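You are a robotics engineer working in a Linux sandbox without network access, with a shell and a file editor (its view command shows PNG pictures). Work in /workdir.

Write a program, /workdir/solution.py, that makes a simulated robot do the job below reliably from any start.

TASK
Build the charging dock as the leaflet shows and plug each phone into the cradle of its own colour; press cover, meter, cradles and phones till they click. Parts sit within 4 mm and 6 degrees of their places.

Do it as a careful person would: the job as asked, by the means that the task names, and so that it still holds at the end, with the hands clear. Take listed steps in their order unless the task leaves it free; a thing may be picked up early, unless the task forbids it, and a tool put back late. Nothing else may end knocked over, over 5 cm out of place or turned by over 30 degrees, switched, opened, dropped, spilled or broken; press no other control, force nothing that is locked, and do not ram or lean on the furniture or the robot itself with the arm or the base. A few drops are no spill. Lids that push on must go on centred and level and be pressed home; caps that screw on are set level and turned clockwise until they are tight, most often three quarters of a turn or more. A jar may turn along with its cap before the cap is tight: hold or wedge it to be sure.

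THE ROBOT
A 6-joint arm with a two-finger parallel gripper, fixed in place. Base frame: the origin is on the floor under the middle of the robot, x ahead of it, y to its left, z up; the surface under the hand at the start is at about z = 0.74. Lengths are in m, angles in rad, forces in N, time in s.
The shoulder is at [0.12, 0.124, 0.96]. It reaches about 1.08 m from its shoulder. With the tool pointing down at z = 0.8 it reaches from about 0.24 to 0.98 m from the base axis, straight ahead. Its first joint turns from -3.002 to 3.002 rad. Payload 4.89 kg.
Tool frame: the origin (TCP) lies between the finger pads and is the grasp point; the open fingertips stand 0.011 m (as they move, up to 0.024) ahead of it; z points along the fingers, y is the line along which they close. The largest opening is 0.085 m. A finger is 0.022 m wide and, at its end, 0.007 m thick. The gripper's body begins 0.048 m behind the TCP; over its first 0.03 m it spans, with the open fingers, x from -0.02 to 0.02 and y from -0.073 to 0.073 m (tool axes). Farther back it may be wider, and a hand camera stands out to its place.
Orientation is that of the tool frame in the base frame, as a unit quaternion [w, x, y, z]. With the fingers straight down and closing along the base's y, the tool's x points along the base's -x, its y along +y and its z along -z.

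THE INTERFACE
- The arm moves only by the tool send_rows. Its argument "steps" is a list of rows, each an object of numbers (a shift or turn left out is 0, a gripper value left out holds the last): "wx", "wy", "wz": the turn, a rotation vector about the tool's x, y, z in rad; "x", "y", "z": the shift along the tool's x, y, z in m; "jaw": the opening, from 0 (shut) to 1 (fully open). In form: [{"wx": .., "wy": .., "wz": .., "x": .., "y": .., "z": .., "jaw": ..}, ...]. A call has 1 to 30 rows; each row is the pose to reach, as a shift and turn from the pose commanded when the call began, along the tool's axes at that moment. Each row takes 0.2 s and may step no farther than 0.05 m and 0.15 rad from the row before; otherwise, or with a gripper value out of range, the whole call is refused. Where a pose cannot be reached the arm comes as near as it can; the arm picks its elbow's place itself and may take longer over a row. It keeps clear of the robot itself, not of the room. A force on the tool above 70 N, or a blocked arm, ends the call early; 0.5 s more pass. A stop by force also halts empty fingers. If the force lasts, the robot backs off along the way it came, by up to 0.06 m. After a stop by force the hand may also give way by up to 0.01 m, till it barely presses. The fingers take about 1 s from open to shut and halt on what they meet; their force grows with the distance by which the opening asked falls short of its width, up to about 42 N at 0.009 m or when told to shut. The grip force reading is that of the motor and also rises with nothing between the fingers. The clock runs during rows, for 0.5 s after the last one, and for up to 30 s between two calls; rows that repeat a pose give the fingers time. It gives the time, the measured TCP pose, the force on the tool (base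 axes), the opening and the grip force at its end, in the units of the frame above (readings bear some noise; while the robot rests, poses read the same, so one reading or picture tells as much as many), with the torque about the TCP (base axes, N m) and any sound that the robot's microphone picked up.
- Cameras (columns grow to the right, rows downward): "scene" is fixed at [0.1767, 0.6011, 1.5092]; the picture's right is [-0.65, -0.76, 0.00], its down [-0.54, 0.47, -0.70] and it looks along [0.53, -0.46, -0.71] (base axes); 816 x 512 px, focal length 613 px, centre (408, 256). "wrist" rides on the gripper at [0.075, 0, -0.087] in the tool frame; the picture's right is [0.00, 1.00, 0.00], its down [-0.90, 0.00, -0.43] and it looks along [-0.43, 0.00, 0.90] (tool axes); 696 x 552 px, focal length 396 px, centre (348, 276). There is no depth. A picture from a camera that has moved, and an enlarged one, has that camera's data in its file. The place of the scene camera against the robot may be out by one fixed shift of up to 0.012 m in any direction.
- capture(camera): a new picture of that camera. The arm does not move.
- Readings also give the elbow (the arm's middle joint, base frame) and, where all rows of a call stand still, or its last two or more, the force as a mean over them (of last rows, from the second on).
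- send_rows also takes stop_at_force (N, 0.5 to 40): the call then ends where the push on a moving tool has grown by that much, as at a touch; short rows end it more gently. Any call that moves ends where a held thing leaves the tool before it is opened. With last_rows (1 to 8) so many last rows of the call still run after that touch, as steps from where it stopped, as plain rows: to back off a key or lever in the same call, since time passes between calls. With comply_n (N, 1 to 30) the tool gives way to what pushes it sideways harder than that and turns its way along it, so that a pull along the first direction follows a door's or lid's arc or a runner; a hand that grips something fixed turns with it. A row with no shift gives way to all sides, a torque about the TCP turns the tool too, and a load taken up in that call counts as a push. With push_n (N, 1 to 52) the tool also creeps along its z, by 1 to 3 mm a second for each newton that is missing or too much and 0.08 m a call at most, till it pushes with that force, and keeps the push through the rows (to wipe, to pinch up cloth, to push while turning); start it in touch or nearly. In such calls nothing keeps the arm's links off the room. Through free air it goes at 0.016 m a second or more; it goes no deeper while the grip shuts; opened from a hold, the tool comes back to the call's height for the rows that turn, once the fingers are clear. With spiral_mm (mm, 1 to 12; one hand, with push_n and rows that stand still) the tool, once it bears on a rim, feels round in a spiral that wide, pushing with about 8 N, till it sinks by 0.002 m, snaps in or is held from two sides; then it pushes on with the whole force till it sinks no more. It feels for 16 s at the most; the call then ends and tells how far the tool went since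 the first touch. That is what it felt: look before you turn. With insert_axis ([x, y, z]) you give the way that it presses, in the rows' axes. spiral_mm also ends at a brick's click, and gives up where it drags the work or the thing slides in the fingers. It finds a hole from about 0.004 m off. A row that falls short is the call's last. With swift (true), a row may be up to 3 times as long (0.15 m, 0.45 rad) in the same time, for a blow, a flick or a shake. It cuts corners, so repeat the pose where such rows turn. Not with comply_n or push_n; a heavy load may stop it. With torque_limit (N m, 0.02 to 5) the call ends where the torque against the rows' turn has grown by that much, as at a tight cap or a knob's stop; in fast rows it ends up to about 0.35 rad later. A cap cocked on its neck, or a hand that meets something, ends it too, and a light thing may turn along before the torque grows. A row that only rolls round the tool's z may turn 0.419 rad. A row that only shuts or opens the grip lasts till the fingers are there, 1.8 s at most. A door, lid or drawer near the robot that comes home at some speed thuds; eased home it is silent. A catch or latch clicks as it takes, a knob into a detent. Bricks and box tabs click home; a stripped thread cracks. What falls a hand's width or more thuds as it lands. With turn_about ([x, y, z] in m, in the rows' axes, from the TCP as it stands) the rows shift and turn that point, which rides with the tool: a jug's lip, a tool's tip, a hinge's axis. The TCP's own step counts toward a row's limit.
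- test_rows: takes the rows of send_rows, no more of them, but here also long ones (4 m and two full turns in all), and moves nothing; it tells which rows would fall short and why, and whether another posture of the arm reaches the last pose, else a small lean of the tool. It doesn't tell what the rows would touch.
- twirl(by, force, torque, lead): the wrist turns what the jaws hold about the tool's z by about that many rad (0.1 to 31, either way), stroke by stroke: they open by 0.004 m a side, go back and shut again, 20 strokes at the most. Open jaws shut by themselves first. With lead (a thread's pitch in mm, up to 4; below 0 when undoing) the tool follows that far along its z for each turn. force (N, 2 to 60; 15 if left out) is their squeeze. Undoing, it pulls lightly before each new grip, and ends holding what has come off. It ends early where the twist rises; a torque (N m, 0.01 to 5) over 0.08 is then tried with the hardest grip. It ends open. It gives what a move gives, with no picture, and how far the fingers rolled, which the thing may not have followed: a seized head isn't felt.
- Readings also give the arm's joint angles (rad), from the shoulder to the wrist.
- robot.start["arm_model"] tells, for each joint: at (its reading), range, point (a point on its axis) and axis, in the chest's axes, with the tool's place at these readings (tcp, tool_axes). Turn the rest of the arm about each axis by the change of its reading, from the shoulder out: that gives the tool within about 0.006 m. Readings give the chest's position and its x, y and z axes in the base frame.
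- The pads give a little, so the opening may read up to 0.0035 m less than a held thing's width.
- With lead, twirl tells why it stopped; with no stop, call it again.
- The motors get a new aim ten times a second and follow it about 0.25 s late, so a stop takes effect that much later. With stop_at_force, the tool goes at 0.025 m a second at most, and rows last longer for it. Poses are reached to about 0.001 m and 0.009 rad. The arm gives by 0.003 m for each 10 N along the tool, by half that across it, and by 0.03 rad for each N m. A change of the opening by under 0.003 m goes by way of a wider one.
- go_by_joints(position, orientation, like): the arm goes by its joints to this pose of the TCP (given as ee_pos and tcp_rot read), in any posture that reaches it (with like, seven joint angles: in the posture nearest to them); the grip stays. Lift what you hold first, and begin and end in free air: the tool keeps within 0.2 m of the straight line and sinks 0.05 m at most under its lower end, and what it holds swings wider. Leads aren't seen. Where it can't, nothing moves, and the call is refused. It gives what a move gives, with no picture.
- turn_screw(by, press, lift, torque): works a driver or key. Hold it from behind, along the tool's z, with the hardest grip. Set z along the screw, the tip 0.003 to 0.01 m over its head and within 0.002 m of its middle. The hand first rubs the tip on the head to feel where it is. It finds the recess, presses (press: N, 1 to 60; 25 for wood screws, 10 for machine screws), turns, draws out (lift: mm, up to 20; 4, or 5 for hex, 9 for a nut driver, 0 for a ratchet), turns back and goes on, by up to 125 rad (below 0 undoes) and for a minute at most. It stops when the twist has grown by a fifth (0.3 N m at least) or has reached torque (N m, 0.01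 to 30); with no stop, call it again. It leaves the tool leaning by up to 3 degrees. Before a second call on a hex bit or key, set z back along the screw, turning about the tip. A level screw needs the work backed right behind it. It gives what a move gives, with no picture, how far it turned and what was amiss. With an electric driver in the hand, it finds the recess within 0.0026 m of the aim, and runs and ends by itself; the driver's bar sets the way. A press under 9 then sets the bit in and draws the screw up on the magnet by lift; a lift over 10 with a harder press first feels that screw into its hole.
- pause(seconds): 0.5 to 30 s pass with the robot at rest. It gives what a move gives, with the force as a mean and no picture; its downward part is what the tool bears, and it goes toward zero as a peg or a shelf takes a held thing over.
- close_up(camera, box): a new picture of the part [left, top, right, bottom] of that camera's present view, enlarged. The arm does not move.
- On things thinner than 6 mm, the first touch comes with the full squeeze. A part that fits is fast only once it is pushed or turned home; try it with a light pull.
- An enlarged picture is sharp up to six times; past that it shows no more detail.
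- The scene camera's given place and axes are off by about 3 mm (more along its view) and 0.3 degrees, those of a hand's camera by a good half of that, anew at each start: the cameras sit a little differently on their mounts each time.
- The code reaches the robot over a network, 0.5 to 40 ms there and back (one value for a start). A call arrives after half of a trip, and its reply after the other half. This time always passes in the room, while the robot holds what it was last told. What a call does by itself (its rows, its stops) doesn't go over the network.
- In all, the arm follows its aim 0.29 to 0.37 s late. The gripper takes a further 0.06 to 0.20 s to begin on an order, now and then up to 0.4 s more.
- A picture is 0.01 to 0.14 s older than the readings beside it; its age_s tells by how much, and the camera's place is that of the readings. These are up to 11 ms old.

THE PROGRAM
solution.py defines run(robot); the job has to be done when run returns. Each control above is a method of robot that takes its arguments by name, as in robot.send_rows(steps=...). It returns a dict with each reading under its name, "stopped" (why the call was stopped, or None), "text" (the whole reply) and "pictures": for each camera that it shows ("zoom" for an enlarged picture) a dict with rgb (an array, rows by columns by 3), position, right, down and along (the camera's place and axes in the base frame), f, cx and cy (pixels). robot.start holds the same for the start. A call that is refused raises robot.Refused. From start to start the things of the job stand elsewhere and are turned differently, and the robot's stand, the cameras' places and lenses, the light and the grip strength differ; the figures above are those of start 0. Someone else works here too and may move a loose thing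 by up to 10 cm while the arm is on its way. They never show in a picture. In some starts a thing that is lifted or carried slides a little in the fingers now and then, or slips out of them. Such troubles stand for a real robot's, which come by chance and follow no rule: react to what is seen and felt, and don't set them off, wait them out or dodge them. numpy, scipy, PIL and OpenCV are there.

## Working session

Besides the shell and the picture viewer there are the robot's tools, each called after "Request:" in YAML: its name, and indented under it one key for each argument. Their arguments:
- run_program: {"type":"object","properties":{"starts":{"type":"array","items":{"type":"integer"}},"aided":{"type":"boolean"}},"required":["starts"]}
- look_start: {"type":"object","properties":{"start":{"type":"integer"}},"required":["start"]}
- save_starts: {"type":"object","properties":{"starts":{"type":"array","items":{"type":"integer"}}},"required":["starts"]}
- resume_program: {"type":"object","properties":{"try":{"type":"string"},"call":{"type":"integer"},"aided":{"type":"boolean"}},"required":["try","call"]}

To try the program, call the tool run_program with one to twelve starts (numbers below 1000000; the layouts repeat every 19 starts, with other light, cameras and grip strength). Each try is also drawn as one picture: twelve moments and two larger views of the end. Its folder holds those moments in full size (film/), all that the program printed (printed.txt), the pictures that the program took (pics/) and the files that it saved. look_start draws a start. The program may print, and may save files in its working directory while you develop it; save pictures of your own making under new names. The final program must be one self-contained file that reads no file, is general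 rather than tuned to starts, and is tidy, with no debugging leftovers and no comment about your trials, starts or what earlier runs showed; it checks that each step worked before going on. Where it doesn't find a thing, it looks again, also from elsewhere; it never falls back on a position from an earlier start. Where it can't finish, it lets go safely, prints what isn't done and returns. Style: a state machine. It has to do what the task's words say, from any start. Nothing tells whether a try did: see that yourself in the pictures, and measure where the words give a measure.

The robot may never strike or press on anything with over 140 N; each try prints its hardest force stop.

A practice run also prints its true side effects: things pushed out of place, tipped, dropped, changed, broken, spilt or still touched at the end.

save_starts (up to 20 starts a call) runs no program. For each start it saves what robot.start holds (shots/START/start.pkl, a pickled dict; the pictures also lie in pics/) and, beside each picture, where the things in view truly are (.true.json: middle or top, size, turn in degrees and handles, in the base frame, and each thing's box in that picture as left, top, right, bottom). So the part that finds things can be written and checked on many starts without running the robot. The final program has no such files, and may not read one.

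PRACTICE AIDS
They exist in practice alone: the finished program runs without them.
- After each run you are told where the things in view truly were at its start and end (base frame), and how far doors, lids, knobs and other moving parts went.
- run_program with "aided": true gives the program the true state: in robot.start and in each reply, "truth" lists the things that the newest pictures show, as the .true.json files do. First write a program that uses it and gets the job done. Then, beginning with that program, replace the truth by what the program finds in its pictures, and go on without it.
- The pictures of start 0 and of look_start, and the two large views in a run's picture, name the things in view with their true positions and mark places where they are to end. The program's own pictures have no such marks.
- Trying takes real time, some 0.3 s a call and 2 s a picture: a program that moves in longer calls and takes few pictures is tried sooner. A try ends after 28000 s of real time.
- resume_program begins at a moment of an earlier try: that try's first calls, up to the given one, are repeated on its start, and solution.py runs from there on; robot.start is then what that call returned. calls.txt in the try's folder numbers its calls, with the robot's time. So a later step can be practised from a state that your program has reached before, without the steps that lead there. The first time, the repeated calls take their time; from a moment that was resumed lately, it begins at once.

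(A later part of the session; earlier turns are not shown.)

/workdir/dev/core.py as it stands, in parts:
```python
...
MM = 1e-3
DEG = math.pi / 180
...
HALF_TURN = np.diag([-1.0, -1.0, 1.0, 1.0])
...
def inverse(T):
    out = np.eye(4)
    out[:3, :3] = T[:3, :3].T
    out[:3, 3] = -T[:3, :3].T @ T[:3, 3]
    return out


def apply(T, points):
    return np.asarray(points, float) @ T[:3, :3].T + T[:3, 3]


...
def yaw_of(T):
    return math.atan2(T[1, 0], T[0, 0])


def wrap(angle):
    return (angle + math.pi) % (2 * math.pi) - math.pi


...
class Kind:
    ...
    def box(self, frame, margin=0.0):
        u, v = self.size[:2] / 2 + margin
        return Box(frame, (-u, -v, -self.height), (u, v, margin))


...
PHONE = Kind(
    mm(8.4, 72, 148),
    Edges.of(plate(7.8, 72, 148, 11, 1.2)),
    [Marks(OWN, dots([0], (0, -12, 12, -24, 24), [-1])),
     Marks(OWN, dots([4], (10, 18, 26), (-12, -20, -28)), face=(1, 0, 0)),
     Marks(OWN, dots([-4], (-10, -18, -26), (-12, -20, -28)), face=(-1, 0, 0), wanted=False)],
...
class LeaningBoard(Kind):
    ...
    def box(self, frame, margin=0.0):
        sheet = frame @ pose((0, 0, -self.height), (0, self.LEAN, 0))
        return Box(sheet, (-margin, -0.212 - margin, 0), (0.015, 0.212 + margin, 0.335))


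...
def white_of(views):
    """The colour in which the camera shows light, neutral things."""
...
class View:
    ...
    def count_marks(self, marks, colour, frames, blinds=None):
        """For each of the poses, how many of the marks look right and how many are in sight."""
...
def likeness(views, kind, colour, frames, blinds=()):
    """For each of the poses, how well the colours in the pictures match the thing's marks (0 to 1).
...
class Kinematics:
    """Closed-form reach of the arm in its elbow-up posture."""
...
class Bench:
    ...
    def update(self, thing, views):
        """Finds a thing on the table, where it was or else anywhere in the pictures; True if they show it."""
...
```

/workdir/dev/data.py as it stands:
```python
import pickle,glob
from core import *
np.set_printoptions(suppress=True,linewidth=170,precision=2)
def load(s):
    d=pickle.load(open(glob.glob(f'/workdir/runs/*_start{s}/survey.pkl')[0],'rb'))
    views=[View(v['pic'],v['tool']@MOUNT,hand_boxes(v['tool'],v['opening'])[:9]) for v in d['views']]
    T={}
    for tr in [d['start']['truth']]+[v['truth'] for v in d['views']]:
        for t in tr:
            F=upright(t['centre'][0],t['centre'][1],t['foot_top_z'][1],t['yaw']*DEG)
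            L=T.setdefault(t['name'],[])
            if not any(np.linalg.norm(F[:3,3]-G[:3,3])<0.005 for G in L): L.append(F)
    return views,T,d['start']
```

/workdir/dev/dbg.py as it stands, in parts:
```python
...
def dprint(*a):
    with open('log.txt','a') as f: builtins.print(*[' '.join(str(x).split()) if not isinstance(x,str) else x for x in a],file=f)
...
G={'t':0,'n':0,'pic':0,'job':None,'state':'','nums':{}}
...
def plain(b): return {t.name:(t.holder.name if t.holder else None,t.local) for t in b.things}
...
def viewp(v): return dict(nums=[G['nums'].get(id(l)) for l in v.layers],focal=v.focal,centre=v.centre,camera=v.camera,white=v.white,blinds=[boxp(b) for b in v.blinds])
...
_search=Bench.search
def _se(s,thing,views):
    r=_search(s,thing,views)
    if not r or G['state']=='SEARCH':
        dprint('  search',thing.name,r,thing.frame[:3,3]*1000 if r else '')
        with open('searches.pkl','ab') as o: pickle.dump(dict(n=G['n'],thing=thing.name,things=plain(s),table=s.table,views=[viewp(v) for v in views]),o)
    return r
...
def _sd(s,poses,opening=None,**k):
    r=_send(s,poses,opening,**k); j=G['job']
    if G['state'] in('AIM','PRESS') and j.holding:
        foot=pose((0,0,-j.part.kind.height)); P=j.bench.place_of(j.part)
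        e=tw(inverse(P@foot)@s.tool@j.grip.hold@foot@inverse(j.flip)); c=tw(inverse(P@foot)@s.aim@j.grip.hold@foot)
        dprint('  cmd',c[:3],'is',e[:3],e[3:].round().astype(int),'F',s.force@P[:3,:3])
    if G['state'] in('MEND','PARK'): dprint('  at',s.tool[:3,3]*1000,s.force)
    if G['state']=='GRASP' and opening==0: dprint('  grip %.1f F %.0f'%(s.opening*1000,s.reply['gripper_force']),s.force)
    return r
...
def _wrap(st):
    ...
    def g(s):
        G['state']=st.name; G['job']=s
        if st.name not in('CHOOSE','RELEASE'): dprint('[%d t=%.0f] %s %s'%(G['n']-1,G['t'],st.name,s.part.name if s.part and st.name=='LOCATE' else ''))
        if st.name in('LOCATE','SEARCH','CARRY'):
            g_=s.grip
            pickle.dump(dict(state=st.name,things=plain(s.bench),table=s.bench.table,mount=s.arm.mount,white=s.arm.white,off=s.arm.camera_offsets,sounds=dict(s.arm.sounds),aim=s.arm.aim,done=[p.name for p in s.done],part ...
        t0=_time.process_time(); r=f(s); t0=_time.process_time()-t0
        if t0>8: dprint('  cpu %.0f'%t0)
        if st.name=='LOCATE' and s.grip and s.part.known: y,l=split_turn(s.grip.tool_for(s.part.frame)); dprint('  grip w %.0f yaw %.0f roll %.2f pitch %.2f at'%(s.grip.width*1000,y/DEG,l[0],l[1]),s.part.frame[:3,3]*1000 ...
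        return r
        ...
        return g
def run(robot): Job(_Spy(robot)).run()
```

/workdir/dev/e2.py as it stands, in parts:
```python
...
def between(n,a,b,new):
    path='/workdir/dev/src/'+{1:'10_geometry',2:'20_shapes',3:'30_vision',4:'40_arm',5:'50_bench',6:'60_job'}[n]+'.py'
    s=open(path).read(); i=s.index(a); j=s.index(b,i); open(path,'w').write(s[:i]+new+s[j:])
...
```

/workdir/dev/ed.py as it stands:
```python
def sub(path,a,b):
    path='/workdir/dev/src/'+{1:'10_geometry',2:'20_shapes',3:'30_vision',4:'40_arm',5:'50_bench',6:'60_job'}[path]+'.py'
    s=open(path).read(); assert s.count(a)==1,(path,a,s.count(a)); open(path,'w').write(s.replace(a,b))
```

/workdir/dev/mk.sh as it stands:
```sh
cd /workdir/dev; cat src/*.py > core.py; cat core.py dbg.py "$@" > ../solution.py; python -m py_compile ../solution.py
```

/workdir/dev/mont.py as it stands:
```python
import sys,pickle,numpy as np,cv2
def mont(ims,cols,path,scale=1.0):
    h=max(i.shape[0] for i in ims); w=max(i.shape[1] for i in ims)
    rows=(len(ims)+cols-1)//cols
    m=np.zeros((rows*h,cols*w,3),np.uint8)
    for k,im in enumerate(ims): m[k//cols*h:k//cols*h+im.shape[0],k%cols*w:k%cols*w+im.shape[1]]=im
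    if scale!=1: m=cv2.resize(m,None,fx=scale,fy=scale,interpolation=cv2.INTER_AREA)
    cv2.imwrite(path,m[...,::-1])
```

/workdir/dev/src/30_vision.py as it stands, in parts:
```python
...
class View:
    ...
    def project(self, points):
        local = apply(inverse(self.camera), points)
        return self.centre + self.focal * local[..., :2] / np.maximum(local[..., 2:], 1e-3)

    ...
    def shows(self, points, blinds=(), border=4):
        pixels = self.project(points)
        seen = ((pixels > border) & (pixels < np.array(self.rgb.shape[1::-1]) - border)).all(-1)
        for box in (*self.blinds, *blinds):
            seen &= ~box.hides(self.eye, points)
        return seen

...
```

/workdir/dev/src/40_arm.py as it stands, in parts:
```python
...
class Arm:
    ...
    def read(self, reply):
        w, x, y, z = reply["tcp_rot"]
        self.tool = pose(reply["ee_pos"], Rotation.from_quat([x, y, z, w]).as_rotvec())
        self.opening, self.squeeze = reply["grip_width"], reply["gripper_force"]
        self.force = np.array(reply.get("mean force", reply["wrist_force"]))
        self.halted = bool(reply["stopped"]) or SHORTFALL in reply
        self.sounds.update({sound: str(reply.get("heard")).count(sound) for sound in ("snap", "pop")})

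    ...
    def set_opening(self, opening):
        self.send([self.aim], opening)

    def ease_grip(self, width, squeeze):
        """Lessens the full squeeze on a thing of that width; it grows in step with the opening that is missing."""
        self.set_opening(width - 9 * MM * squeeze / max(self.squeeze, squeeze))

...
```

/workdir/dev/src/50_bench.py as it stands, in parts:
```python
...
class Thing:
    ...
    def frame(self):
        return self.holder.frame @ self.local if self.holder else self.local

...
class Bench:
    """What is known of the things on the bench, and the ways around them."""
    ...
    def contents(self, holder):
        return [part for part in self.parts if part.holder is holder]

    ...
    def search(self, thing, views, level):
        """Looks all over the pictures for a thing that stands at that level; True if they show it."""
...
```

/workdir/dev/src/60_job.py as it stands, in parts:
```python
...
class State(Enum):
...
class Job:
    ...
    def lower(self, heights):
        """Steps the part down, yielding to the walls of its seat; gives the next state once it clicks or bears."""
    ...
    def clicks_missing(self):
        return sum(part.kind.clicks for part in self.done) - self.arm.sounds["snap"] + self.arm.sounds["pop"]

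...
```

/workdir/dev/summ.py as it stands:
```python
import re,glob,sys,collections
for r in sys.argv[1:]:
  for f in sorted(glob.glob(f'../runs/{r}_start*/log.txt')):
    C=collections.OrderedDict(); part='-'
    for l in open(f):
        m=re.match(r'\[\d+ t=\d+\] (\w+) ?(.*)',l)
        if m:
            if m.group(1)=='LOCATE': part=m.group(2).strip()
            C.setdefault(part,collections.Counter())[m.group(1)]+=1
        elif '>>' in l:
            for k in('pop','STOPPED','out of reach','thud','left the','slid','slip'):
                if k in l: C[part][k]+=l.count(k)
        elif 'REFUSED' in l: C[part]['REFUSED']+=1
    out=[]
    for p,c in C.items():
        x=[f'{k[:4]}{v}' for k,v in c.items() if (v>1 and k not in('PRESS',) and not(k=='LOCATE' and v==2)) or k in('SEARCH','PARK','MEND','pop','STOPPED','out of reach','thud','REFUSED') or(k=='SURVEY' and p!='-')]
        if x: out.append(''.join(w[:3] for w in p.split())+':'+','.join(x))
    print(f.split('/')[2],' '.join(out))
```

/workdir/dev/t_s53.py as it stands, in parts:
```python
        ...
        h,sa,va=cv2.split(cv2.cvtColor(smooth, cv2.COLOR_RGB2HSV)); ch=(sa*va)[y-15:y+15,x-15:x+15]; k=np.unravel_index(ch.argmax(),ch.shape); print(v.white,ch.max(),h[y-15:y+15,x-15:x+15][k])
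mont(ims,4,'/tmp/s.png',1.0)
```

```bash
cd /workdir/dev && cat > e4.py <<'E'
from ed import sub
from e2 import between
between(6,'        heights = np.arange(1, -15, -1.5) * MM','        return self.lower(heights) or State.ALIGN','''        heights = iter(np.arange(1, -15, -1.5) * MM)
        if self.part.base.kind.clicks:
            self.arm.ease_grip(self.grip.width, LIGHT_SQUEEZE)
            if self.lower(itertools.islice(heights, 6)) is State.RELEASE:
                return State.RELEASE
            self.arm.set_opening(0)
''')
sub(6,'self.done, self.doubts, self.views, self.dips = [], [], [], []','self.doubts, self.views, self.dips = [], [], []')
sub(6,'''    # moving and looking
''','''    @property
    def done(self):
        return self.bench.contents(self.bench.dock)

    # moving and looking
''')
E
python e4.py && python - <<'E'
s=open('/workdir/dev/dbg.py').read()
s=s.replace("""def _se(s,thing,views):
    r=_search(s,thing,views)""","""def _se(s,thing,views,level):
    r=_search(s,thing,views,level)""")
s=s.replace("if st.name not in('CHOOSE','RELEASE'): dprint","if st.name not in('CHOOSE','RELEASE') and not(st.name=='MEND' and s.clicks_missing()<=0): dprint")
s=s.replace("in('AIM','PRESS') and j.holding:","in('AIM','INSERT','PRESS') and j.holding and opening is None:")
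s=s.replace("    if G['state']=='GRASP' and opening==0:","    if G['state'] in('GRASP','PRESS') and opening is not None: dprint('  asked %.1f'%(opening*1000)) if opening else 0\n    if G['state'] in('GRASP','PRESS') and opening is not None:")
s=s.replace("dprint('  grip %.1f F %.0f'","dprint('  grip %.1f F %.1f'")
s=s.replace("def run(robot): Job","""_recover=Bench.recover
def _rc(s,part,views):
    with open('recover.pkl','ab') as o: pickle.dump(dict(n=G['n'],thing=part.name,things=plain(s),table=s.table,views=[viewp(v) for v in views]),o)
    r=_recover(s,part,views); dprint('  recover',part.name,r,part.holder and part.holder.name,part.frame[:3,3]*1000 if r else ''); return r
Bench.recover=_rc
def run(robot): Job""")
open('/workdir/dev/dbg.py','w').write(s)
E
sed -i "s/k not in('PRESS',)/k not in('PRESS','INSERT')/" summ.py; sh mk.sh; OMP_NUM_THREADS=1 python t_plan.py 19 20 21 22 23 24 25 26 27 2>&1 | grep -v "^    " & OMP_NUM_THREADS=1 python t_plan.py 28 29 30 31 32 33 34 35 36 37 2>&1 | grep -v "^    "; wait
```

```text
19 (29s) missing [] board [0.93 0.2 ] 0.9
20 (25s) missing [] board [0.87 0.18] 0.4 BAD green phone 2 -180
21 (30s) missing [] board [0.78 0.31] 1.1
22 (26s) missing [] board [ 0.88 -0.43] 2.7
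23 (21s) missing [] board [0.98 0.25] 1.0
24 (24s) missing [] board [0.83 0.09] 0.6
25 (21s) missing [] board [0.94 0.2 ] -1.3 BAD green phone 2 180
26 (27s) missing [] board [0.92 0.21] 1.4
27 (24s) missing [] board [0.93 0.2 ] 1.0 BAD green phone 3 -180
28 (29s) missing [] board [0.79 0.15] -0.5
29 (26s) missing [] board [0.78 0.25] 0.4 
30 (27s) missing [] board [0.88 0.16] 0.4 BAD green phone 3 -180
31 (26s) missing [] board [0.89 0.2 ] 0.9
32 (23s) missing [] board [0.88 0.15] -0.2 BAD meter 1 -3 
33 (23s) missing [] board [0.88 0.28] -0.6 
34 (27s) missing [] board [0.83 0.1 ] 0.5
35 (26s) missing [] board [0.94 0.15] -0.7 
36 (26s) missing [] board [0.84 0.2 ] 0.8 BAD green phone 3 180
37 (23s) missing [] board [0.78 0.2 ] -0.4 BAD green phone 1 180 BAD red phone 1 180 
```

```bash
cd /workdir/dev && cat > t_flip.py <<'E'
from data import *
import core,sys
def old(views, kind, colour, frames, blinds=()):
    shares = []
    for marks in kind.marks:
        right, seen = np.sum([view.count_marks(marks, colour, frames, blinds) for view in views], axis=0)
        shares.append((right + 0.4) / (seen + 0.5))
    return np.sqrt(np.mean(shares, axis=0) * np.min(shares, axis=0))
for s in (20,25,27,30,36,37,19,21):
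    views,T,st=load(s); w=white_of(views)
    for v in views: v.white=w
    b=pickle.load(open(f'/tmp/bench{s}.pkl','rb'))
    b=Bench(Kinematics(st)); b.update(b.phone_rack,views)
    blinds = [PHONE.box(phone.frame, -MM) for phone in b.phones]
    for p in b.phones:
        n=p.colour+' mended phone'
        if n not in T: continue
        F=p.frame if abs(wrap(yaw_of(p.frame)-yaw_of(T[n][0])))<1 else p.frame@HALF_TURN
        FF=np.array([F,F@HALF_TURN])
        print(s,p.colour,'new',likeness(views,PHONE,p.colour,FF,blinds),'old',old(views,PHONE,p.colour,FF,blinds))
        if s==20 and p.colour=='green':
            for m in PHONE.marks: print([np.array(v.count_marks(m,p.colour,FF,blinds)).T.tolist() for v in views])
E
OMP_NUM_THREADS=1 python t_flip.py
```

```text
20 green new [0.32 0.35] old [0.32 0.35]
[[[5.0, 5.0], [5.0, 5.0]], [[5.0, 5.0], [5.0, 5.0]], [[0.0, 0.0], [0.0, 0.0]], [[0.0, 0.0], [0.0, 0.0]], [[0.0, 0.0], [0.0, 0.0]]]
[[[1.09375, 9.0], [0.0, 0.0]], [[0.0, 0.0], [1.3125, 9.0]], [[0.0, 0.0], [0.0, 0.0]], [[0.0, 0.0], [0.0, 0.0]], [[0.0, 0.0], [0.0, 0.0]]]
[[[0.0, 0.0], [7.90625, 9.0]], [[7.6875, 9.0], [0.0, 0.0]], [[0.0, 0.0], [0.0, 0.0]], [[0.0, 0.0], [0.0, 0.0]], [[0.0, 0.0], [0.0, 0.0]]]
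20 yellow new [0.86 0.11] old [0.86 0.11]
20 red new [0.83 0.81] old [0.66 0.59]
25 green new [0.19 0.86] old [0.19 0.86]
25 yellow new [0.86 0.15] old [0.86 0.15]
25 red new [0.83 0.75] old [0.69 0.55]
27 green new [0.69 0.75] old [0.58 0.67]
27 yellow new [0.85 0.24] old [0.85 0.24]
27 red new [0.84 0.32] old [0.84 0.3 ]
30 green new [0.16 0.85] old [0.16 0.85]
30 yellow new [0.86 0.15] old [0.86 0.15]
30 red new [0.85 0.22] old [0.85 0.21]
36 green new [0.38 0.83] old [0.38 0.83]
36 yellow new [0.86 0.15] old [0.86 0.15]
36 red new [0.85 0.22] old [0.85 0.2 ]
37 green new [0.14 0.97] old [0.14 0.97]
37 yellow new [0.86 0.19] old [0.86 0.18]
37 red new [0.56 0.82] old [0.46 0.77]
19 green new [0.86 0.11] old [0.86 0.11]
19 yellow new [0.86 0.16] old [0.86 0.16]
19 red new [0.86 0.16] old [0.86 0.16]
21 green new [0.77 0.47] old [0.77 0.47]
21 yellow new [0.86 0.16] old [0.86 0.16]
21 red new [0.66 0.3 ] old [0.66 0.3 ]
```

```bash
cd /workdir/dev && cat > t_flip2.py <<'E'
from data import *
from mont import mont
ims=[]
for s in (25,37,20):
    views,T,st=load(s); w=white_of(views)
    F=T['green mended phone'][0]; print(s,yaw_of(F)/DEG,[round(yaw_of(T[c+' mended phone'][0])/DEG) for c in('red','yellow')])
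    for v in views:
        v.white=w
        if v.shows(F[None,:3,3],border=20)[0]:
            x,y=v.project(apply(F,(0,0,-.03))).astype(int); 
            im=v.rgb.astype(np.uint8).copy()
            e=apply(inverse(F),v.eye)
            c=cv2.resize(cv2.copyMakeBorder(im,100,100,100,100,0)[y:y+200,x:x+200],(400,400),interpolation=cv2.INTER_CUBIC)
            cv2.putText(c,f'{s} eye x {e[0]:.2f}',(5,20),0,.6,(255,0,0),2); ims.append(c)
mont(ims,3,'/tmp/s.png',1.0)
E
OMP_NUM_THREADS=1 python t_flip2.py
```

```text
25 -179.0 [-179, -179]
37 -174.0 [-174, -174]
20 178.0 [178, 178]
```

View /tmp/s.png

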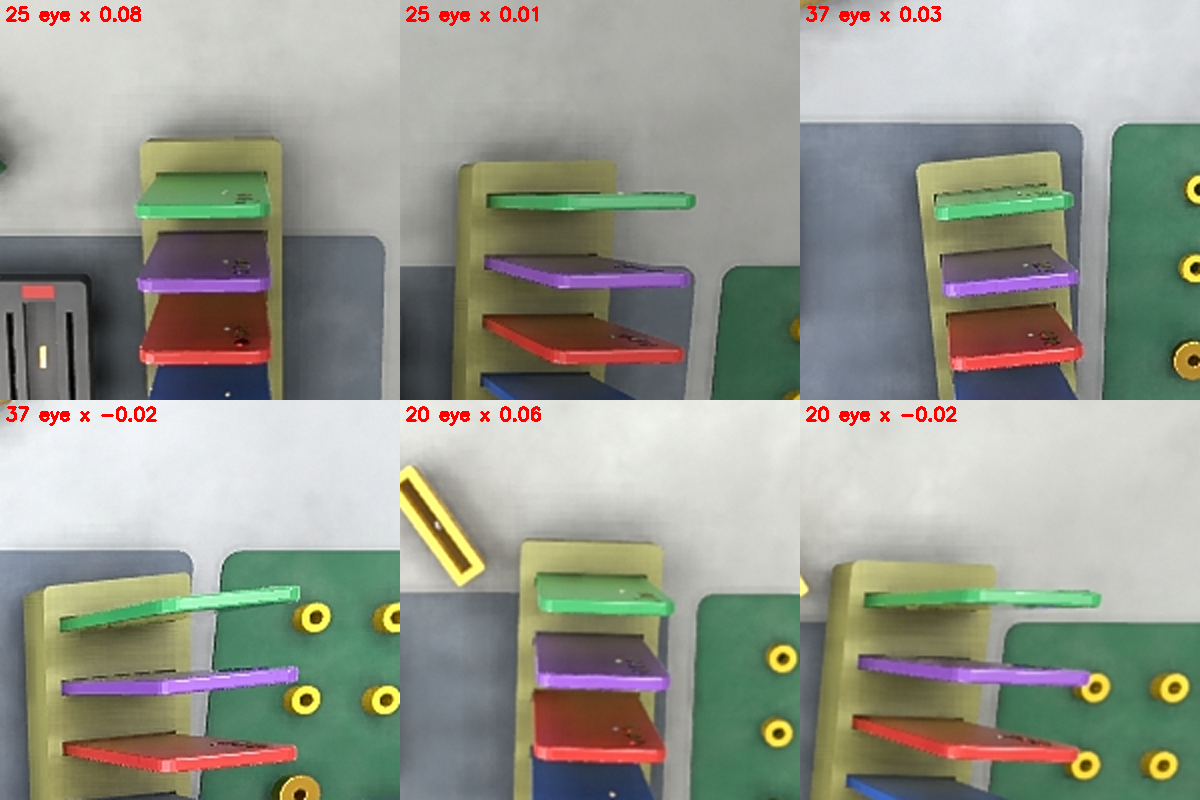

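```bash
cd /workdir/runs && python - <<'E'
import re,glob
out=[]
for f in sorted(glob.glob('02[01]_start*/log.txt')):
    L=open(f).read().split('\n')
    for i,l in enumerate(L):
        if 'LOCATE' in l and 'phone' in l and 'fit' in L[i+1] and 'fit' in L[i+2]:
            m=[float(re.search(r'merit (\S+)',L[i+k]).group(1)) for k in(1,2)]
            out.append((round(max(m)-min(m),2),f[:11],L[i+1].split()[1],l.split()[3],m))
out.sort(); print(len(out)); 
for o in out[:14]: print(o)
E
```

```text
126
(0.0, '020_start42', 'm111', 'yellow', [0.03, 0.03])
(0.0, '020_start42', 'm113', 'yellow', [0.01, 0.01])
(0.0, '020_start42', 'm115', 'yellow', [0.06, 0.06])
(0.0, '020_start42', 'm121', 'yellow', [0.08, 0.08])
(0.01, '020_start42', 'm117', 'yellow', [0.08, 0.09])
(0.01, '020_start42', 'm119', 'yellow', [0.08, 0.07])
(0.01, '020_start42', 'm123', 'yellow', [0.07, 0.08])
(0.01, '020_start42', 'm125', 'yellow', [0.08, 0.09])
(0.35, '020_start0/', 'm111', 'yellow', [0.44, 0.09])
(0.39, '020_start2/', 'm109', 'yellow', [0.48, 0.09])
(0.4, '021_start49', 'm092', 'blue', [0.23, 0.63])
(0.41, '020_start0/', 'm109', 'yellow', [0.52, 0.11])
(0.42, '020_start2/', 'm111', 'yellow', [0.51, 0.09])
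(0.42, '021_start47', 'm108', 'yellow', [0.1, 0.52])
```

Request:
run_program:
  starts: [48,53,57,58,59,60,61,62,63,64]
  aided: true

```text
start 48: the program ran to its end; ended at 629 s after 454 calls; force stops 0; side effects: none; picture: runs/022_start48/film.png
truly, at the start (base frame, m): dock base middle [0.54, 0.245, 0.753], turned -90.0 degrees; power module middle [0.732, 0.135, 0.756], turned 113.0 degrees; divider middle [0.422, -0.069, 0.786], turned 4.0 degrees; divider middle [0.457, -0.066, 0.786], turned 4.0 degrees; divider middle [0.489, -0.064, 0.786], turned 4.0 degrees; divider middle [0.518, -0.062, 0.787], turned 4.0 degrees; divider middle [0.55, -0.06, 0.787], turned 4.0 degrees; divider middle [0.582, -0.058, 0.787], turned 4.0 degrees; module cover middle [0.65, 0.252, 0.756], turned -7.0 degrees; current meter middle [0.734, 0.005, 0.75], turned 38.0 degrees; red cradle middle [0.675, 0.354, 0.756], turned -76.0 degrees; red mended phone middle [0.573, 0.496, 0.822], turned 170.0 degrees; yellow cradle middle [0.355, 0.319, 0.754], turned -167.0 degrees; yellow mended phone middle [0.651, 0.482, 0.822], turned 170.0 degrees; green cradle middle [0.4, 0.216, 0.754], turned -56.0 degrees; green mended phone middle [0.494, 0.511, 0.822], turned 170.0 degrees
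truly, at the end (base frame, m): dock base middle [0.539, 0.245, 0.753], turned -90.0 degrees; divider middle [0.539, 0.175, 0.79], turned 90.0 degrees; divider middle [0.539, 0.217, 0.79], turned 90.0 degrees; divider middle [0.539, 0.256, 0.79], turned 90.0 degrees; divider middle [0.539, 0.303, 0.79], turned 90.0 degrees; divider middle [0.539, 0.343, 0.79], turned 90.0 degrees; divider middle [0.538, 0.382, 0.79], turned 90.0 degrees; module cover middle [0.539, 0.127, 0.778], turned -90.0 degrees; current meter middle [0.539, 0.127, 0.794], turned -90.0 degrees; red cradle middle [0.539, 0.364, 0.772], turned -90.0 degrees; red mended phone middle [0.539, 0.364, 0.84], turned -90.0 degrees; yellow cradle middle [0.539, 0.322, 0.772], turned 90.0 degrees; yellow mended phone middle [0.539, 0.322, 0.84], turned -90.0 degrees; green cradle middle [0.539, 0.28, 0.772], turned -90.0 degrees; green mended phone middle [0.539, 0.28, 0.84], turned -90.0 degrees; blue cradle middle [0.539, 0.238, 0.772], turned -90.0 degrees
The dock is built and the phones are plugged in.

start 53: the program ran to its end; ended at 657 s after 478 calls; force stops 0; side effects: none; picture: runs/022_start53/film.png
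truly, at the start (base frame, m): dock base middle [0.59, 0.095, 0.753], turned -90.0 degrees; power module middle [0.749, 0.036, 0.756], turned -149.0 degrees; divider middle [0.415, -0.227, 0.785], turned 2.0 degrees; divider middle [0.45, -0.225, 0.785], turned 2.0 degrees; divider middle [0.482, -0.224, 0.786], turned 2.0 degrees; divider middle [0.511, -0.223, 0.786], turned 2.0 degrees; divider middle [0.543, -0.222, 0.787], turned 2.0 degrees; divider middle [0.575, -0.221, 0.787], turned 2.0 degrees; module cover middle [0.731, -0.066, 0.756], turned -71.0 degrees; current meter middle [0.461, 0.11, 0.748], turned 59.0 degrees; red cradle middle [0.681, 0.129, 0.756], turned 175.0 degrees; red mended phone middle [0.644, 0.37, 0.822], turned -178.0 degrees; yellow cradle middle [0.717, 0.249, 0.756], turned -108.0 degrees; yellow mended phone middle [0.724, 0.373, 0.822], turned -178.0 degrees; green cradle middle [0.388, 0.091, 0.754], turned 150.0 degrees; green mended phone middle [0.564, 0.368, 0.822], turned -178.0 degrees
truly, at the end (base frame, m): dock base middle [0.589, 0.095, 0.753], turned -90.0 degrees; divider middle [0.588, 0.235, 0.79], turned 90.0 degrees; divider middle [0.588, 0.19, 0.79], turned 90.0 degrees; divider middle [0.588, 0.154, 0.79], turned 90.0 degrees; divider middle [0.589, 0.106, 0.79], turned -90.0 degrees; divider middle [0.589, 0.067, 0.79], turned -90.0 degrees; divider middle [0.59, 0.022, 0.79], turned -90.0 degrees; module cover middle [0.589, -0.023, 0.778], turned -89.0 degrees; current meter middle [0.589, -0.023, 0.794], turned -89.0 degrees; red cradle middle [0.588, 0.214, 0.772], turned 90.0 degrees; red mended phone middle [0.588, 0.214, 0.84], turned -90.0 degrees; yellow cradle middle [0.589, 0.172, 0.772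], turned -90.0 degrees; yellow mended phone middle [0.589, 0.172, 0.84], turned -90.0 degrees; green cradle middle [0.589, 0.13, 0.772], turned 90.0 degrees; green mended phone middle [0.589, 0.13, 0.84], turned -89.0 degrees; blue cradle middle [0.589, 0.088, 0.772], turned -90.0 degrees
The dock is built and the phones are plugged in.

start 57: the program ran to its end; ended at 666 s after 477 calls; force stops 0; side effects: none; picture: runs/022_start57/film.png
truly, at the start (base frame, m): dock base middle [0.571, 0.254, 0.752], turned 174.0 degrees; power module middle [0.802, 0.115, 0.756], turned 114.0 degrees; divider middle [0.635, -0.101, 0.787], turned -21.0 degrees; divider middle [0.667, -0.113, 0.787], turned -21.0 degrees; divider middle [0.697, -0.124, 0.787], turned -21.0 degrees; divider middle [0.727, -0.136, 0.787], turned -21.0 degrees; divider middle [0.755, -0.146, 0.787], turned -21.0 degrees; divider middle [0.784, -0.158, 0.787], turned -21.0 degrees; module cover middle [0.676, 0.079, 0.756], turned 67.0 degrees; current meter middle [0.798, 0.002, 0.75], turned 19.0 degrees; red cradle middle [0.543, 0.099, 0.754], turned -103.0 degrees; red mended phone middle [0.764, 0.488, 0.822], turned 179.0 degrees; yellow cradle middle [0.799, 0.398, 0.756], turned -93.0 degrees; yellow mended phone middle [0.844, 0.487, 0.822], turned 179.0 degrees; green cradle middle [0.877, -0.012, 0.756], turned -130.0 degrees; green mended phone middle [0.684, 0.489, 0.822], turned 179.0 degrees
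truly, at the end (base frame, m): dock base middle [0.57, 0.254, 0.752], turned 174.0 degrees; divider middle [0.709, 0.24, 0.79], turned -6.0 degrees; divider middle [0.667, 0.244, 0.79], turned -6.0 degrees; divider middle [0.623, 0.249, 0.789], turned -6.0 degrees; divider middle [0.581, 0.253, 0.789], turned -6.0 degrees; divider middle [0.542, 0.257, 0.789], turned -6.0 degrees; divider middle [0.501, 0.261, 0.789], turned -6.0 degrees; module cover middle [0.453, 0.266, 0.776], turned 174.0 degrees; current meter middle [0.453, 0.266, 0.792], turned 174.0 degrees; red cradle middle [0.689, 0.242, 0.772], turned -6.0 degrees; red mended phone middle [0.688, 0.242, 0.84], turned 174.0 degrees; yellow cradle middle [0.647, 0.246, 0.772], turned -6.0 degrees; yellow mended phone middle [0.646, 0.246, 0.84], turned 174.0 degrees; green cradle middle [0.605, 0.25, 0.771], turned -6.0 degrees; green mended phone middle [0.604, 0.25, 0.84], turned 174.0 degrees; blue cradle middle [0.563, 0.254, 0.771], turned 174.0 degrees
The dock is built and the phones are plugged in.

start 58: the program ran to its end; ended at 615 s after 444 calls; force stops 0; side effects: none; picture: runs/022_start58/film.png
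truly, at the start (base frame, m): dock base middle [0.64, 0.195, 0.753], turned -90.0 degrees; power module middle [0.78, 0.12, 0.756], turned 23.0 degrees; divider middle [0.565, -0.121, 0.787], turned 4.0 degrees; divider middle [0.6, -0.118, 0.787], turned 4.0 degrees; divider middle [0.632, -0.116, 0.787], turned 4.0 degrees; divider middle [0.664, -0.114, 0.787], turned 4.0 degrees; divider middle [0.693, -0.113, 0.787], turned 4.0 degrees; divider middle [0.725, -0.111, 0.787], turned 4.0 degrees; module cover middle [0.577, -0.023, 0.756], turned -87.0 degrees; current meter middle [0.649, -0.003, 0.75], turned 169.0 degrees; red cradle middle [0.816, 0.33, 0.756], turned -5.0 degrees; red mended phone middle [0.622, 0.499, 0.821], turned 178.0 degrees; yellow cradle middle [0.507, 0.397, 0.754], turned 126.0 degrees; yellow mended phone middle [0.701, 0.497, 0.822], turned 178.0 degrees; green cradle middle [0.423, 0.184, 0.754], turned -172.0 degrees; green mended phone middle [0.542, 0.501, 0.821], turned 178.0 degrees
truly, at the end (base frame, m): dock base middle [0.639, 0.195, 0.753], turned -90.0 degrees; divider middle [0.639, 0.122, 0.79], turned -90.0 degrees; divider middle [0.639, 0.167, 0.79], turned 90.0 degrees; divider middle [0.639, 0.209, 0.79], turned 90.0 degrees; divider middle [0.639, 0.251, 0.79], turned 90.0 degrees; divider middle [0.639, 0.293, 0.79], turned 90.0 degrees; divider middle [0.639, 0.335, 0.79], turned 90.0 degrees; module cover middle [0.639, 0.077, 0.778], turned -90.0 degrees; current meter middle [0.639, 0.077, 0.794], turned -90.0 degrees; red cradle middle [0.639, 0.314, 0.772], turned -90.0 degrees; red mended phone middle [0.639, 0.314, 0.84], turned -91.0 degrees; yellow cradle middle [0.639, 0.272, 0.772], turned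 90.0 degrees; yellow mended phone middle [0.639, 0.272, 0.84], turned -90.0 degrees; green cradle middle [0.639, 0.23, 0.772], turned -90.0 degrees; green mended phone middle [0.639, 0.23, 0.84], turned -90.0 degrees; blue cradle middle [0.639, 0.188, 0.772], turned -90.0 degrees
The dock is built and the phones are plugged in.

start 59: the program ran to its end; ended at 678 s after 465 calls; force stops 0; side effects: none; picture: runs/022_start59/film.png
truly, at the start (base frame, m): dock base middle [0.457, 0.2, 0.752], turned 5.0 degrees; power module middle [0.72, -0.09, 0.755], turned 177.0 degrees; divider middle [0.451, -0.068, 0.786], turned 35.0 degrees; divider middle [0.48, -0.048, 0.786], turned 35.0 degrees; divider middle [0.506, -0.029, 0.786], turned 35.0 degrees; divider middle [0.529, -0.012, 0.787], turned 35.0 degrees; divider middle [0.555, 0.006, 0.787], turned 35.0 degrees; divider middle [0.581, 0.025, 0.787], turned 35.0 degrees; module cover middle [0.72, 0.151, 0.756], turned -61.0 degrees; current meter middle [0.632, 0.313, 0.75], turned 95.0 degrees; red cradle middle [0.719, 0.304, 0.756], turned 166.0 degrees; red mended phone middle [0.568, 0.601, 0.822], turned 165.0 degrees; yellow cradle middle [0.516, 0.384, 0.756], turned 177.0 degrees; yellow mended phone middle [0.646, 0.581, 0.822], turned 165.0 degrees; green cradle middle [0.828, 0.051, 0.754], turned 111.0 degrees; green mended phone middle [0.491, 0.621, 0.822], turned 165.0 degrees
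truly, at the end (base frame, m): dock base middle [0.456, 0.2, 0.752], turned 5.0 degrees; divider middle [0.525, 0.207, 0.79], turned 5.0 degrees; divider middle [0.481, 0.202, 0.789], turned 5.0 degrees; divider middle [0.44, 0.198, 0.789], turned 5.0 degrees; divider middle [0.399, 0.194, 0.789], turned 5.0 degrees; divider middle [0.355, 0.19, 0.788], turned 5.0 degrees; divider middle [0.316, 0.186, 0.788], turned 6.0 degrees; module cover middle [0.573, 0.211, 0.778], turned 5.0 degrees; current meter middle [0.573, 0.211, 0.794], turned 5.0 degrees; red cradle middle [0.337, 0.189, 0.77], turned -175.0 degrees; red mended phone middle [0.337, 0.189, 0.838], turned 5.0 degrees; yellow cradle middle [0.379, 0.193, 0.771], turned -175.0 degrees; yellow mended phone middle [0.379, 0.193, 0.839], turned 5.0 degrees; green cradle middle [0.421, 0.197, 0.771], turned -174.0 degrees; green mended phone middle [0.42, 0.197, 0.839], turned 6.0 degrees; blue cradle middle [0.463, 0.2, 0.771], turned 5.0 degrees
The dock is built and the phones are plugged in.

start 60: the program ran to its end; ended at 675 s after 470 calls; force stops 0; side effects: none; picture: runs/022_start60/film.png
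truly, at the start (base frame, m): dock base middle [0.663, -0.353, 0.753], turned -91.0 degrees; power module middle [0.817, -0.433, 0.756], turned -14.0 degrees; divider middle [0.523, -0.718, 0.786], turned 9.0 degrees; divider middle [0.558, -0.712, 0.786], turned 9.0 degrees; divider middle [0.59, -0.707, 0.786], turned 9.0 degrees; divider middle [0.618, -0.703, 0.787], turned 9.0 degrees; divider middle [0.65, -0.698, 0.787], turned 9.0 degrees; divider middle [0.681, -0.693, 0.787], turned 9.0 degrees; module cover middle [0.5, -0.474, 0.754], turned 32.0 degrees; current meter middle [0.709, -0.569, 0.75], turned -1.0 degrees; red cradle middle [0.52, -0.248, 0.754], turned -163.0 degrees; red mended phone middle [0.68, -0.125, 0.822], turned 177.0 degrees; yellow cradle middle [0.506, -0.093, 0.754], turned 43.0 degrees; yellow mended phone middle [0.76, -0.129, 0.822], turned 177.0 degrees; green cradle middle [0.597, -0.583, 0.756], turned -86.0 degrees; green mended phone middle [0.6, -0.122, 0.822], turned 177.0 degrees
truly, at the end (base frame, m): dock base middle [0.663, -0.352, 0.753], turned -91.0 degrees; divider middle [0.661, -0.423, 0.79], turned -90.0 degrees; divider middle [0.662, -0.38, 0.79], turned -90.0 degrees; divider middle [0.662, -0.339, 0.79], turned -91.0 degrees; divider middle [0.663, -0.296, 0.79], turned -90.0 degrees; divider middle [0.664, -0.252, 0.79], turned 89.0 degrees; divider middle [0.665, -0.213, 0.79], turned 89.0 degrees; module cover middle [0.661, -0.47, 0.778], turned -91.0 degrees; current meter middle [0.661, -0.47, 0.794], turned -91.0 degrees; red cradle middle [0.664, -0.233, 0.772], turned -91.0 degrees; red mended phone middle [0.664, -0.233, 0.84], turned -91.0 degrees; yellow cradle middle [0.664, -0.275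, 0.772], turned 89.0 degrees; yellow mended phone middle [0.664, -0.275, 0.84], turned -91.0 degrees; green cradle middle [0.663, -0.317, 0.772], turned -91.0 degrees; green mended phone middle [0.663, -0.317, 0.84], turned -91.0 degrees; blue cradle middle [0.662, -0.359, 0.772], turned 89.0 degrees
The dock is built and the phones are plugged in.

start 61: the program ran to its end; ended at 683 s after 475 calls; force stops 0; side effects: none; picture: runs/022_start61/film.png
truly, at the start (base frame, m): dock base middle [0.649, 0.269, 0.752], turned 13.0 degrees; power module middle [0.903, 0.512, 0.756], turned 67.0 degrees; divider middle [0.554, -0.09, 0.785], turned 19.0 degrees; divider middle [0.588, -0.078, 0.785], turned 19.0 degrees; divider middle [0.618, -0.068, 0.786], turned 19.0 degrees; divider middle [0.645, -0.059, 0.786], turned 19.0 degrees; divider middle [0.675, -0.048, 0.787], turned 19.0 degrees; divider middle [0.706, -0.038, 0.787], turned 19.0 degrees; module cover middle [0.861, 0.058, 0.756], turned 152.0 degrees; current meter middle [0.696, 0.102, 0.75], turned -161.0 degrees; red cradle middle [0.91, 0.186, 0.756], turned -10.0 degrees; red mended phone middle [0.692, 0.449, 0.821], turned 175.0 degrees; yellow cradle middle [0.857, 0.601, 0.756], turned -88.0 degrees; yellow mended phone middle [0.772, 0.441, 0.822], turned 175.0 degrees; green cradle middle [0.875, -0.068, 0.756], turned -155.0 degrees; green mended phone middle [0.613, 0.456, 0.821], turned 175.0 degrees
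truly, at the end (base frame, m): dock base middle [0.648, 0.269, 0.752], turned 13.0 degrees; divider middle [0.716, 0.285, 0.79], turned 13.0 degrees; divider middle [0.673, 0.274, 0.789], turned 13.0 degrees; divider middle [0.632, 0.266, 0.789], turned 13.0 degrees; divider middle [0.592, 0.256, 0.789], turned 13.0 degrees; divider middle [0.55, 0.247, 0.788], turned 13.0 degrees; divider middle [0.512, 0.239, 0.788], turned 12.0 degrees; module cover middle [0.763, 0.295, 0.778], turned 13.0 degrees; current meter middle [0.763, 0.295, 0.794], turned 12.0 degrees; red cradle middle [0.532, 0.243, 0.77], turned -167.0 degrees; red mended phone middle [0.532, 0.243, 0.838], turned 13.0 degrees; yellow cradle middle [0.573, 0.252, 0.771], turned -167.0 degrees; yellow mended phone middle [0.573, 0.252, 0.839], turned 13.0 degrees; green cradle middle [0.614, 0.262, 0.771], turned -167.0 degrees; green mended phone middle [0.614, 0.262, 0.839], turned 13.0 degrees; blue cradle middle [0.655, 0.271, 0.771], turned -167.0 degrees
The dock is built and the phones are plugged in.

start 62: the program ran to its end; ended at 710 s after 490 calls; force stops 0; side effects: none; picture: runs/022_start62/film.png
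truly, at the start (base frame, m): dock base middle [0.59, 0.095, 0.753], turned -90.0 degrees; power module middle [0.715, 0.031, 0.756], turned -101.0 degrees; divider middle [0.596, -0.213, 0.787], turned 22.0 degrees; divider middle [0.628, -0.2, 0.787], turned 22.0 degrees; divider middle [0.658, -0.189, 0.787], turned 22.0 degrees; divider middle [0.688, -0.177, 0.787], turned 22.0 degrees; divider middle [0.715, -0.166, 0.787], turned 22.0 degrees; divider middle [0.745, -0.154, 0.787], turned 22.0 degrees; module cover middle [0.758, -0.043, 0.756], turned 111.0 degrees; current meter middle [0.789, 0.177, 0.75], turned -30.0 degrees; red cradle middle [0.392, 0.157, 0.754], turned 47.0 degrees; red mended phone middle [0.581, 0.375, 0.821], turned 171.0 degrees; yellow cradle middle [0.758, 0.417, 0.756], turned -76.0 degrees; yellow mended phone middle [0.66, 0.363, 0.822], turned 171.0 degrees; green cradle middle [0.705, 0.145, 0.756], turned 24.0 degrees; green mended phone middle [0.502, 0.387, 0.821], turned 171.0 degrees
truly, at the end (base frame, m): dock base middle [0.589, 0.095, 0.753], turned -90.0 degrees; divider middle [0.589, 0.028, 0.79], turned -90.0 degrees; divider middle [0.589, 0.07, 0.79], turned -90.0 degrees; divider middle [0.589, 0.11, 0.79], turned -90.0 degrees; divider middle [0.589, 0.151, 0.79], turned 90.0 degrees; divider middle [0.589, 0.195, 0.79], turned 90.0 degrees; divider middle [0.588, 0.236, 0.79], turned 90.0 degrees; module cover middle [0.589, -0.023, 0.778], turned -90.0 degrees; current meter middle [0.589, -0.023, 0.794], turned -90.0 degrees; red cradle middle [0.588, 0.214, 0.772], turned 90.0 degrees; red mended phone middle [0.588, 0.214, 0.84], turned -90.0 degrees; yellow cradle middle [0.589, 0.172, 0.772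], turned -90.0 degrees; yellow mended phone middle [0.589, 0.172, 0.84], turned -90.0 degrees; green cradle middle [0.589, 0.13, 0.772], turned 90.0 degrees; green mended phone middle [0.589, 0.13, 0.84], turned -90.0 degrees; blue cradle middle [0.589, 0.088, 0.772], turned -90.0 degrees
The dock is built and the phones are plugged in.

start 63: the program ran to its end; ended at 638 s after 472 calls; force stops 0; side effects: none; picture: runs/022_start63/film.png
truly, at the start (base frame, m): dock base middle [0.69, 0.195, 0.753], turned -90.0 degrees; power module middle [0.527, 0.16, 0.754], turned -98.0 degrees; divider middle [0.636, -0.045, 0.787], turned -16.0 degrees; divider middle [0.67, -0.055, 0.787], turned -16.0 degrees; divider middle [0.701, -0.064, 0.787], turned -16.0 degrees; divider middle [0.731, -0.072, 0.787], turned -16.0 degrees; divider middle [0.759, -0.08, 0.787], turned -16.0 degrees; divider middle [0.79, -0.089, 0.787], turned -16.0 degrees; module cover middle [0.889, -0.096, 0.756], turned 114.0 degrees; current meter middle [0.823, -0.216, 0.748], turned 5.0 degrees; red cradle middle [0.873, 0.081, 0.756], turned -15.0 degrees; red mended phone middle [0.638, 0.437, 0.821], turned -179.0 degrees; yellow cradle middle [0.871, 0.288, 0.756], turned -66.0 degrees; yellow mended phone middle [0.718, 0.438, 0.822], turned -179.0 degrees; green cradle middle [0.531, 0.254, 0.754], turned -47.0 degrees; green mended phone middle [0.558, 0.436, 0.821], turned -179.0 degrees
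truly, at the end (base frame, m): dock base middle [0.689, 0.195, 0.753], turned -90.0 degrees; divider middle [0.69, 0.333, 0.79], turned 90.0 degrees; divider middle [0.689, 0.293, 0.79], turned 90.0 degrees; divider middle [0.69, 0.248, 0.79], turned 90.0 degrees; divider middle [0.69, 0.209, 0.79], turned 90.0 degrees; divider middle [0.69, 0.167, 0.79], turned 90.0 degrees; divider middle [0.689, 0.122, 0.79], turned -90.0 degrees; module cover middle [0.689, 0.077, 0.778], turned -90.0 degrees; current meter middle [0.689, 0.077, 0.794], turned -90.0 degrees; red cradle middle [0.69, 0.314, 0.772], turned -90.0 degrees; red mended phone middle [0.69, 0.314, 0.84], turned -90.0 degrees; yellow cradle middle [0.69, 0.272, 0.772], turned -90.0 degrees; yellow mended phone middle [0.69, 0.272, 0.84], turned -90.0 degrees; green cradle middle [0.689, 0.23, 0.772], turned -90.0 degrees; green mended phone middle [0.689, 0.23, 0.84], turned -90.0 degrees; blue cradle middle [0.689, 0.188, 0.772], turned -90.0 degrees
The dock is built and the phones are plugged in.

start 64: the program ran to its end; ended at 724 s after 494 calls; force stops 0; side effects: none; picture: runs/022_start64/film.png
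truly, at the start (base frame, m): dock base middle [0.627, 0.133, 0.753], turned 66.0 degrees; power module middle [0.82, 0.18, 0.756], turned -89.0 degrees; divider middle [0.649, -0.139, 0.787], turned -3.0 degrees; divider middle [0.684, -0.141, 0.787], turned -3.0 degrees; divider middle [0.716, -0.142, 0.787], turned -3.0 degrees; divider middle [0.748, -0.144, 0.787], turned -3.0 degrees; divider middle [0.777, -0.145, 0.787], turned -3.0 degrees; divider middle [0.809, -0.147, 0.787], turned -3.0 degrees; module cover middle [0.835, 0.075, 0.756], turned -61.0 degrees; current meter middle [0.434, -0.008, 0.748], turned -95.0 degrees; red cradle middle [0.811, 0.262, 0.756], turned -77.0 degrees; red mended phone middle [0.633, 0.454, 0.821], turned 167.0 degrees; yellow cradle middle [0.789, 0.39, 0.756], turned 160.0 degrees; yellow mended phone middle [0.711, 0.436, 0.822], turned 167.0 degrees; green cradle middle [0.7, 0.344, 0.756], turned 95.0 degrees; green mended phone middle [0.556, 0.473, 0.821], turned 167.0 degrees
truly, at the end (base frame, m): dock base middle [0.626, 0.133, 0.753], turned 66.0 degrees; divider middle [0.57, 0.008, 0.79], turned 66.0 degrees; divider middle [0.586, 0.044, 0.79], turned 66.0 degrees; divider middle [0.604, 0.082, 0.79], turned 66.0 degrees; divider middle [0.622, 0.123, 0.79], turned 66.0 degrees; divider middle [0.638, 0.158, 0.79], turned 66.0 degrees; divider middle [0.655, 0.197, 0.79], turned 67.0 degrees; module cover middle [0.674, 0.241, 0.778], turned 66.0 degrees; current meter middle [0.674, 0.241, 0.794], turned 66.0 degrees; red cradle middle [0.577, 0.025, 0.772], turned -114.0 degrees; red mended phone middle [0.577, 0.025, 0.84], turned 66.0 degrees; yellow cradle middle [0.594, 0.063, 0.772],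 turned 66.0 degrees; yellow mended phone middle [0.594, 0.063, 0.84], turned 66.0 degrees; green cradle middle [0.612, 0.101, 0.772], turned 66.0 degrees; green mended phone middle [0.612, 0.101, 0.84], turned 66.0 degrees; blue cradle middle [0.629, 0.14, 0.772], turned 66.0 degrees
The dock is built and the phones are plugged in.
```

```bash
cd /workdir/dev; python summ.py 022; cd ../runs; for f in 022_*/log.txt; do awk '/ grip [0-9]/{if(a){l=l" -> "$2" F"$4; a=0; p=1} else {full=$2" F"$4}} /^  asked/{l=full" ask "$2; a=1; n=0} /^  cmd/{n++} /CHECK/{if(p)print substr(FILENAME,10,2), l, "n="n; p=0}' $f; done | awk '{printf "%s | ", $0; if(NR%3==0)print ""}'
```

```text
022_start48 yelcra:LOCA3,GRAS2,SEAR1 purpho:pop1,MEND1
022_start53 grepho:pop1,MEND1 yelpho:pop1,SEAR1,MEND1
022_start57 yelcra:GRAS2,PARK1,STOP1 purpho:pop1,MEND1 blupho:pop1,MEND1
022_start58 
022_start59 blupho:pop1,MEND1 grepho:pop1,MEND1 redpho:pop1,MEND1
022_start60 redcra:SEAR1 grepho:pop1,MEND1 yelpho:pop1,MEND1
022_start61 powmod:ALIG2,AIM2 met:MEND1
022_start62 met:MEND1 yelpho:pop1,MEND1 redpho:pop1,MEND1
022_start63 grepho:pop1,MEND1 yelpho:pop1,MEND1
022_start64 purpho:LOCA4,GRAS2,SEAR1,SURV1,pop1,MEND1
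48 30.0 F22.4 ask 28.6 -> 30.0 F2.6 n=1 | 48 0.0 F17.4 ask 35.0 -> 34.7 F0.1 n=5 | 48 71.9 F22.0 ask 70.5 -> 71.9 F3.2 n=3 | 
48 71.9 F21.6 ask 70.5 -> 71.9 F2.8 n=1 | 48 72.2 F21.5 ask 70.6 -> 72.2 F2.4 n=1 | 48 71.7 F22.5 ask 70.5 -> 71.7 F3.4 n=1 | 
48 71.9 F21.4 ask 70.5 -> 71.9 F2.0 n=1 | 53 30.0 F35.8 ask 29.1 -> 30.0 F2.4 n=1 | 53 72.1 F35.7 ask 71.1 -> 72.1 F2.4 n=1 | 
53 72.0 F35.1 ask 71.1 -> 72.0 F1.9 n=7 | 53 72.3 F34.9 ask 71.1 -> 72.3 F1.4 n=7 | 53 72.1 F35.3 ask 71.1 -> 72.1 F1.7 n=7 | 
53 71.8 F35.6 ask 71.1 -> 71.8 F1.1 n=7 | 57 44.0 F27.2 ask 42.8 -> 44.0 F2.7 n=1 | 57 72.0 F27.6 ask 70.9 -> 72.0 F1.1 n=8 | 
57 72.1 F28.3 ask 70.9 -> 72.1 F1.4 n=7 | 57 72.0 F28.4 ask 70.9 -> 72.0 F2.4 n=6 | 57 71.8 F27.8 ask 70.9 -> 71.8 F2.0 n=3 | 
57 71.9 F27.4 ask 70.8 -> 71.9 F1.3 n=1 | 58 30.1 F24.0 ask 28.7 -> 30.1 F2.7 n=1 | 58 71.9 F23.5 ask 70.7 -> 71.9 F3.2 n=1 | 
58 72.1 F23.2 ask 70.7 -> 72.1 F4.0 n=1 | 58 71.8 F23.4 ask 70.6 -> 71.8 F3.0 n=2 | 58 71.9 F23.1 ask 70.7 -> 71.9 F2.9 n=1 | 
58 71.9 F24.0 ask 70.7 -> 71.9 F2.0 n=1 | 59 29.8 F27.0 ask 28.8 -> 29.8 F2.0 n=1 | 59 71.8 F26.7 ask 70.8 -> 71.8 F1.9 n=1 | 
59 72.0 F27.1 ask 70.8 -> 72.0 F3.9 n=1 | 59 72.0 F26.5 ask 70.8 -> 72.0 F1.3 n=7 | 59 72.1 F26.4 ask 70.8 -> 72.1 F1.7 n=1 | 
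59 71.9 F26.5 ask 70.8 -> 71.9 F2.3 n=1 | 60 43.9 F40.7 ask 43.2 -> 43.9 F3.1 n=1 | 60 72.0 F41.1 ask 71.2 -> 72.0 F2.5 n=1 | 
60 71.8 F41.9 ask 71.2 -> 71.8 F2.6 n=1 | 60 71.9 F40.7 ask 71.2 -> 71.9 F1.4 n=7 | 60 71.7 F40.9 ask 71.2 -> 71.7 F2.0 n=1 | 
60 72.0 F40.6 ask 71.2 -> 72.0 F0.7 n=7 | 61 29.8 F44.2 ask 29.3 -> 29.8 F1.2 n=11 | 61 71.8 F43.7 ask 71.3 -> 71.8 F2.2 n=1 | 
61 72.0 F44.2 ask 71.3 -> 72.0 F2.0 n=1 | 61 71.9 F43.4 ask 71.3 -> 71.9 F1.3 n=1 | 61 72.2 F43.7 ask 71.3 -> 72.2 F0.3 n=1 | 
61 72.2 F43.3 ask 71.3 -> 72.2 F2.0 n=1 | 62 30.1 F28.0 ask 28.9 -> 30.1 F0.8 n=9 | 62 71.8 F27.4 ask 70.9 -> 71.8 F2.4 n=1 | 
62 71.9 F27.4 ask 70.8 -> 71.9 F2.5 n=7 | 62 72.1 F27.2 ask 70.8 -> 72.1 F1.9 n=4 | 62 72.1 F27.2 ask 70.8 -> 72.1 F1.6 n=7 | 
62 72.0 F27.6 ask 70.9 -> 72.0 F2.1 n=7 | 63 30.0 F26.5 ask 28.8 -> 30.0 F1.5 n=1 | 63 72.1 F25.9 ask 70.8 -> 72.1 F2.3 n=1 | 
63 72.1 F26.6 ask 70.8 -> 72.1 F3.3 n=1 | 63 71.8 F26.7 ask 70.8 -> 71.8 F2.8 n=1 | 63 72.1 F26.0 ask 70.8 -> 72.1 F1.0 n=7 | 
63 72.4 F26.3 ask 70.8 -> 72.4 F3.3 n=1 | 64 43.9 F42.7 ask 43.3 -> 43.4 F1.9 n=1 | 64 72.3 F43.2 ask 71.3 -> 72.3 F1.6 n=1 | 
64 72.0 F42.4 ask 71.3 -> 72.0 F1.7 n=1 | 64 71.7 F43.3 ask 71.3 -> 71.7 F0.7 n=7 | 64 71.9 F42.9 ask 71.3 -> 71.9 F0.9 n=7 | 
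64 72.0 F42.8 ask 71.3 -> 72.0 F0.5 n=7 | 
```

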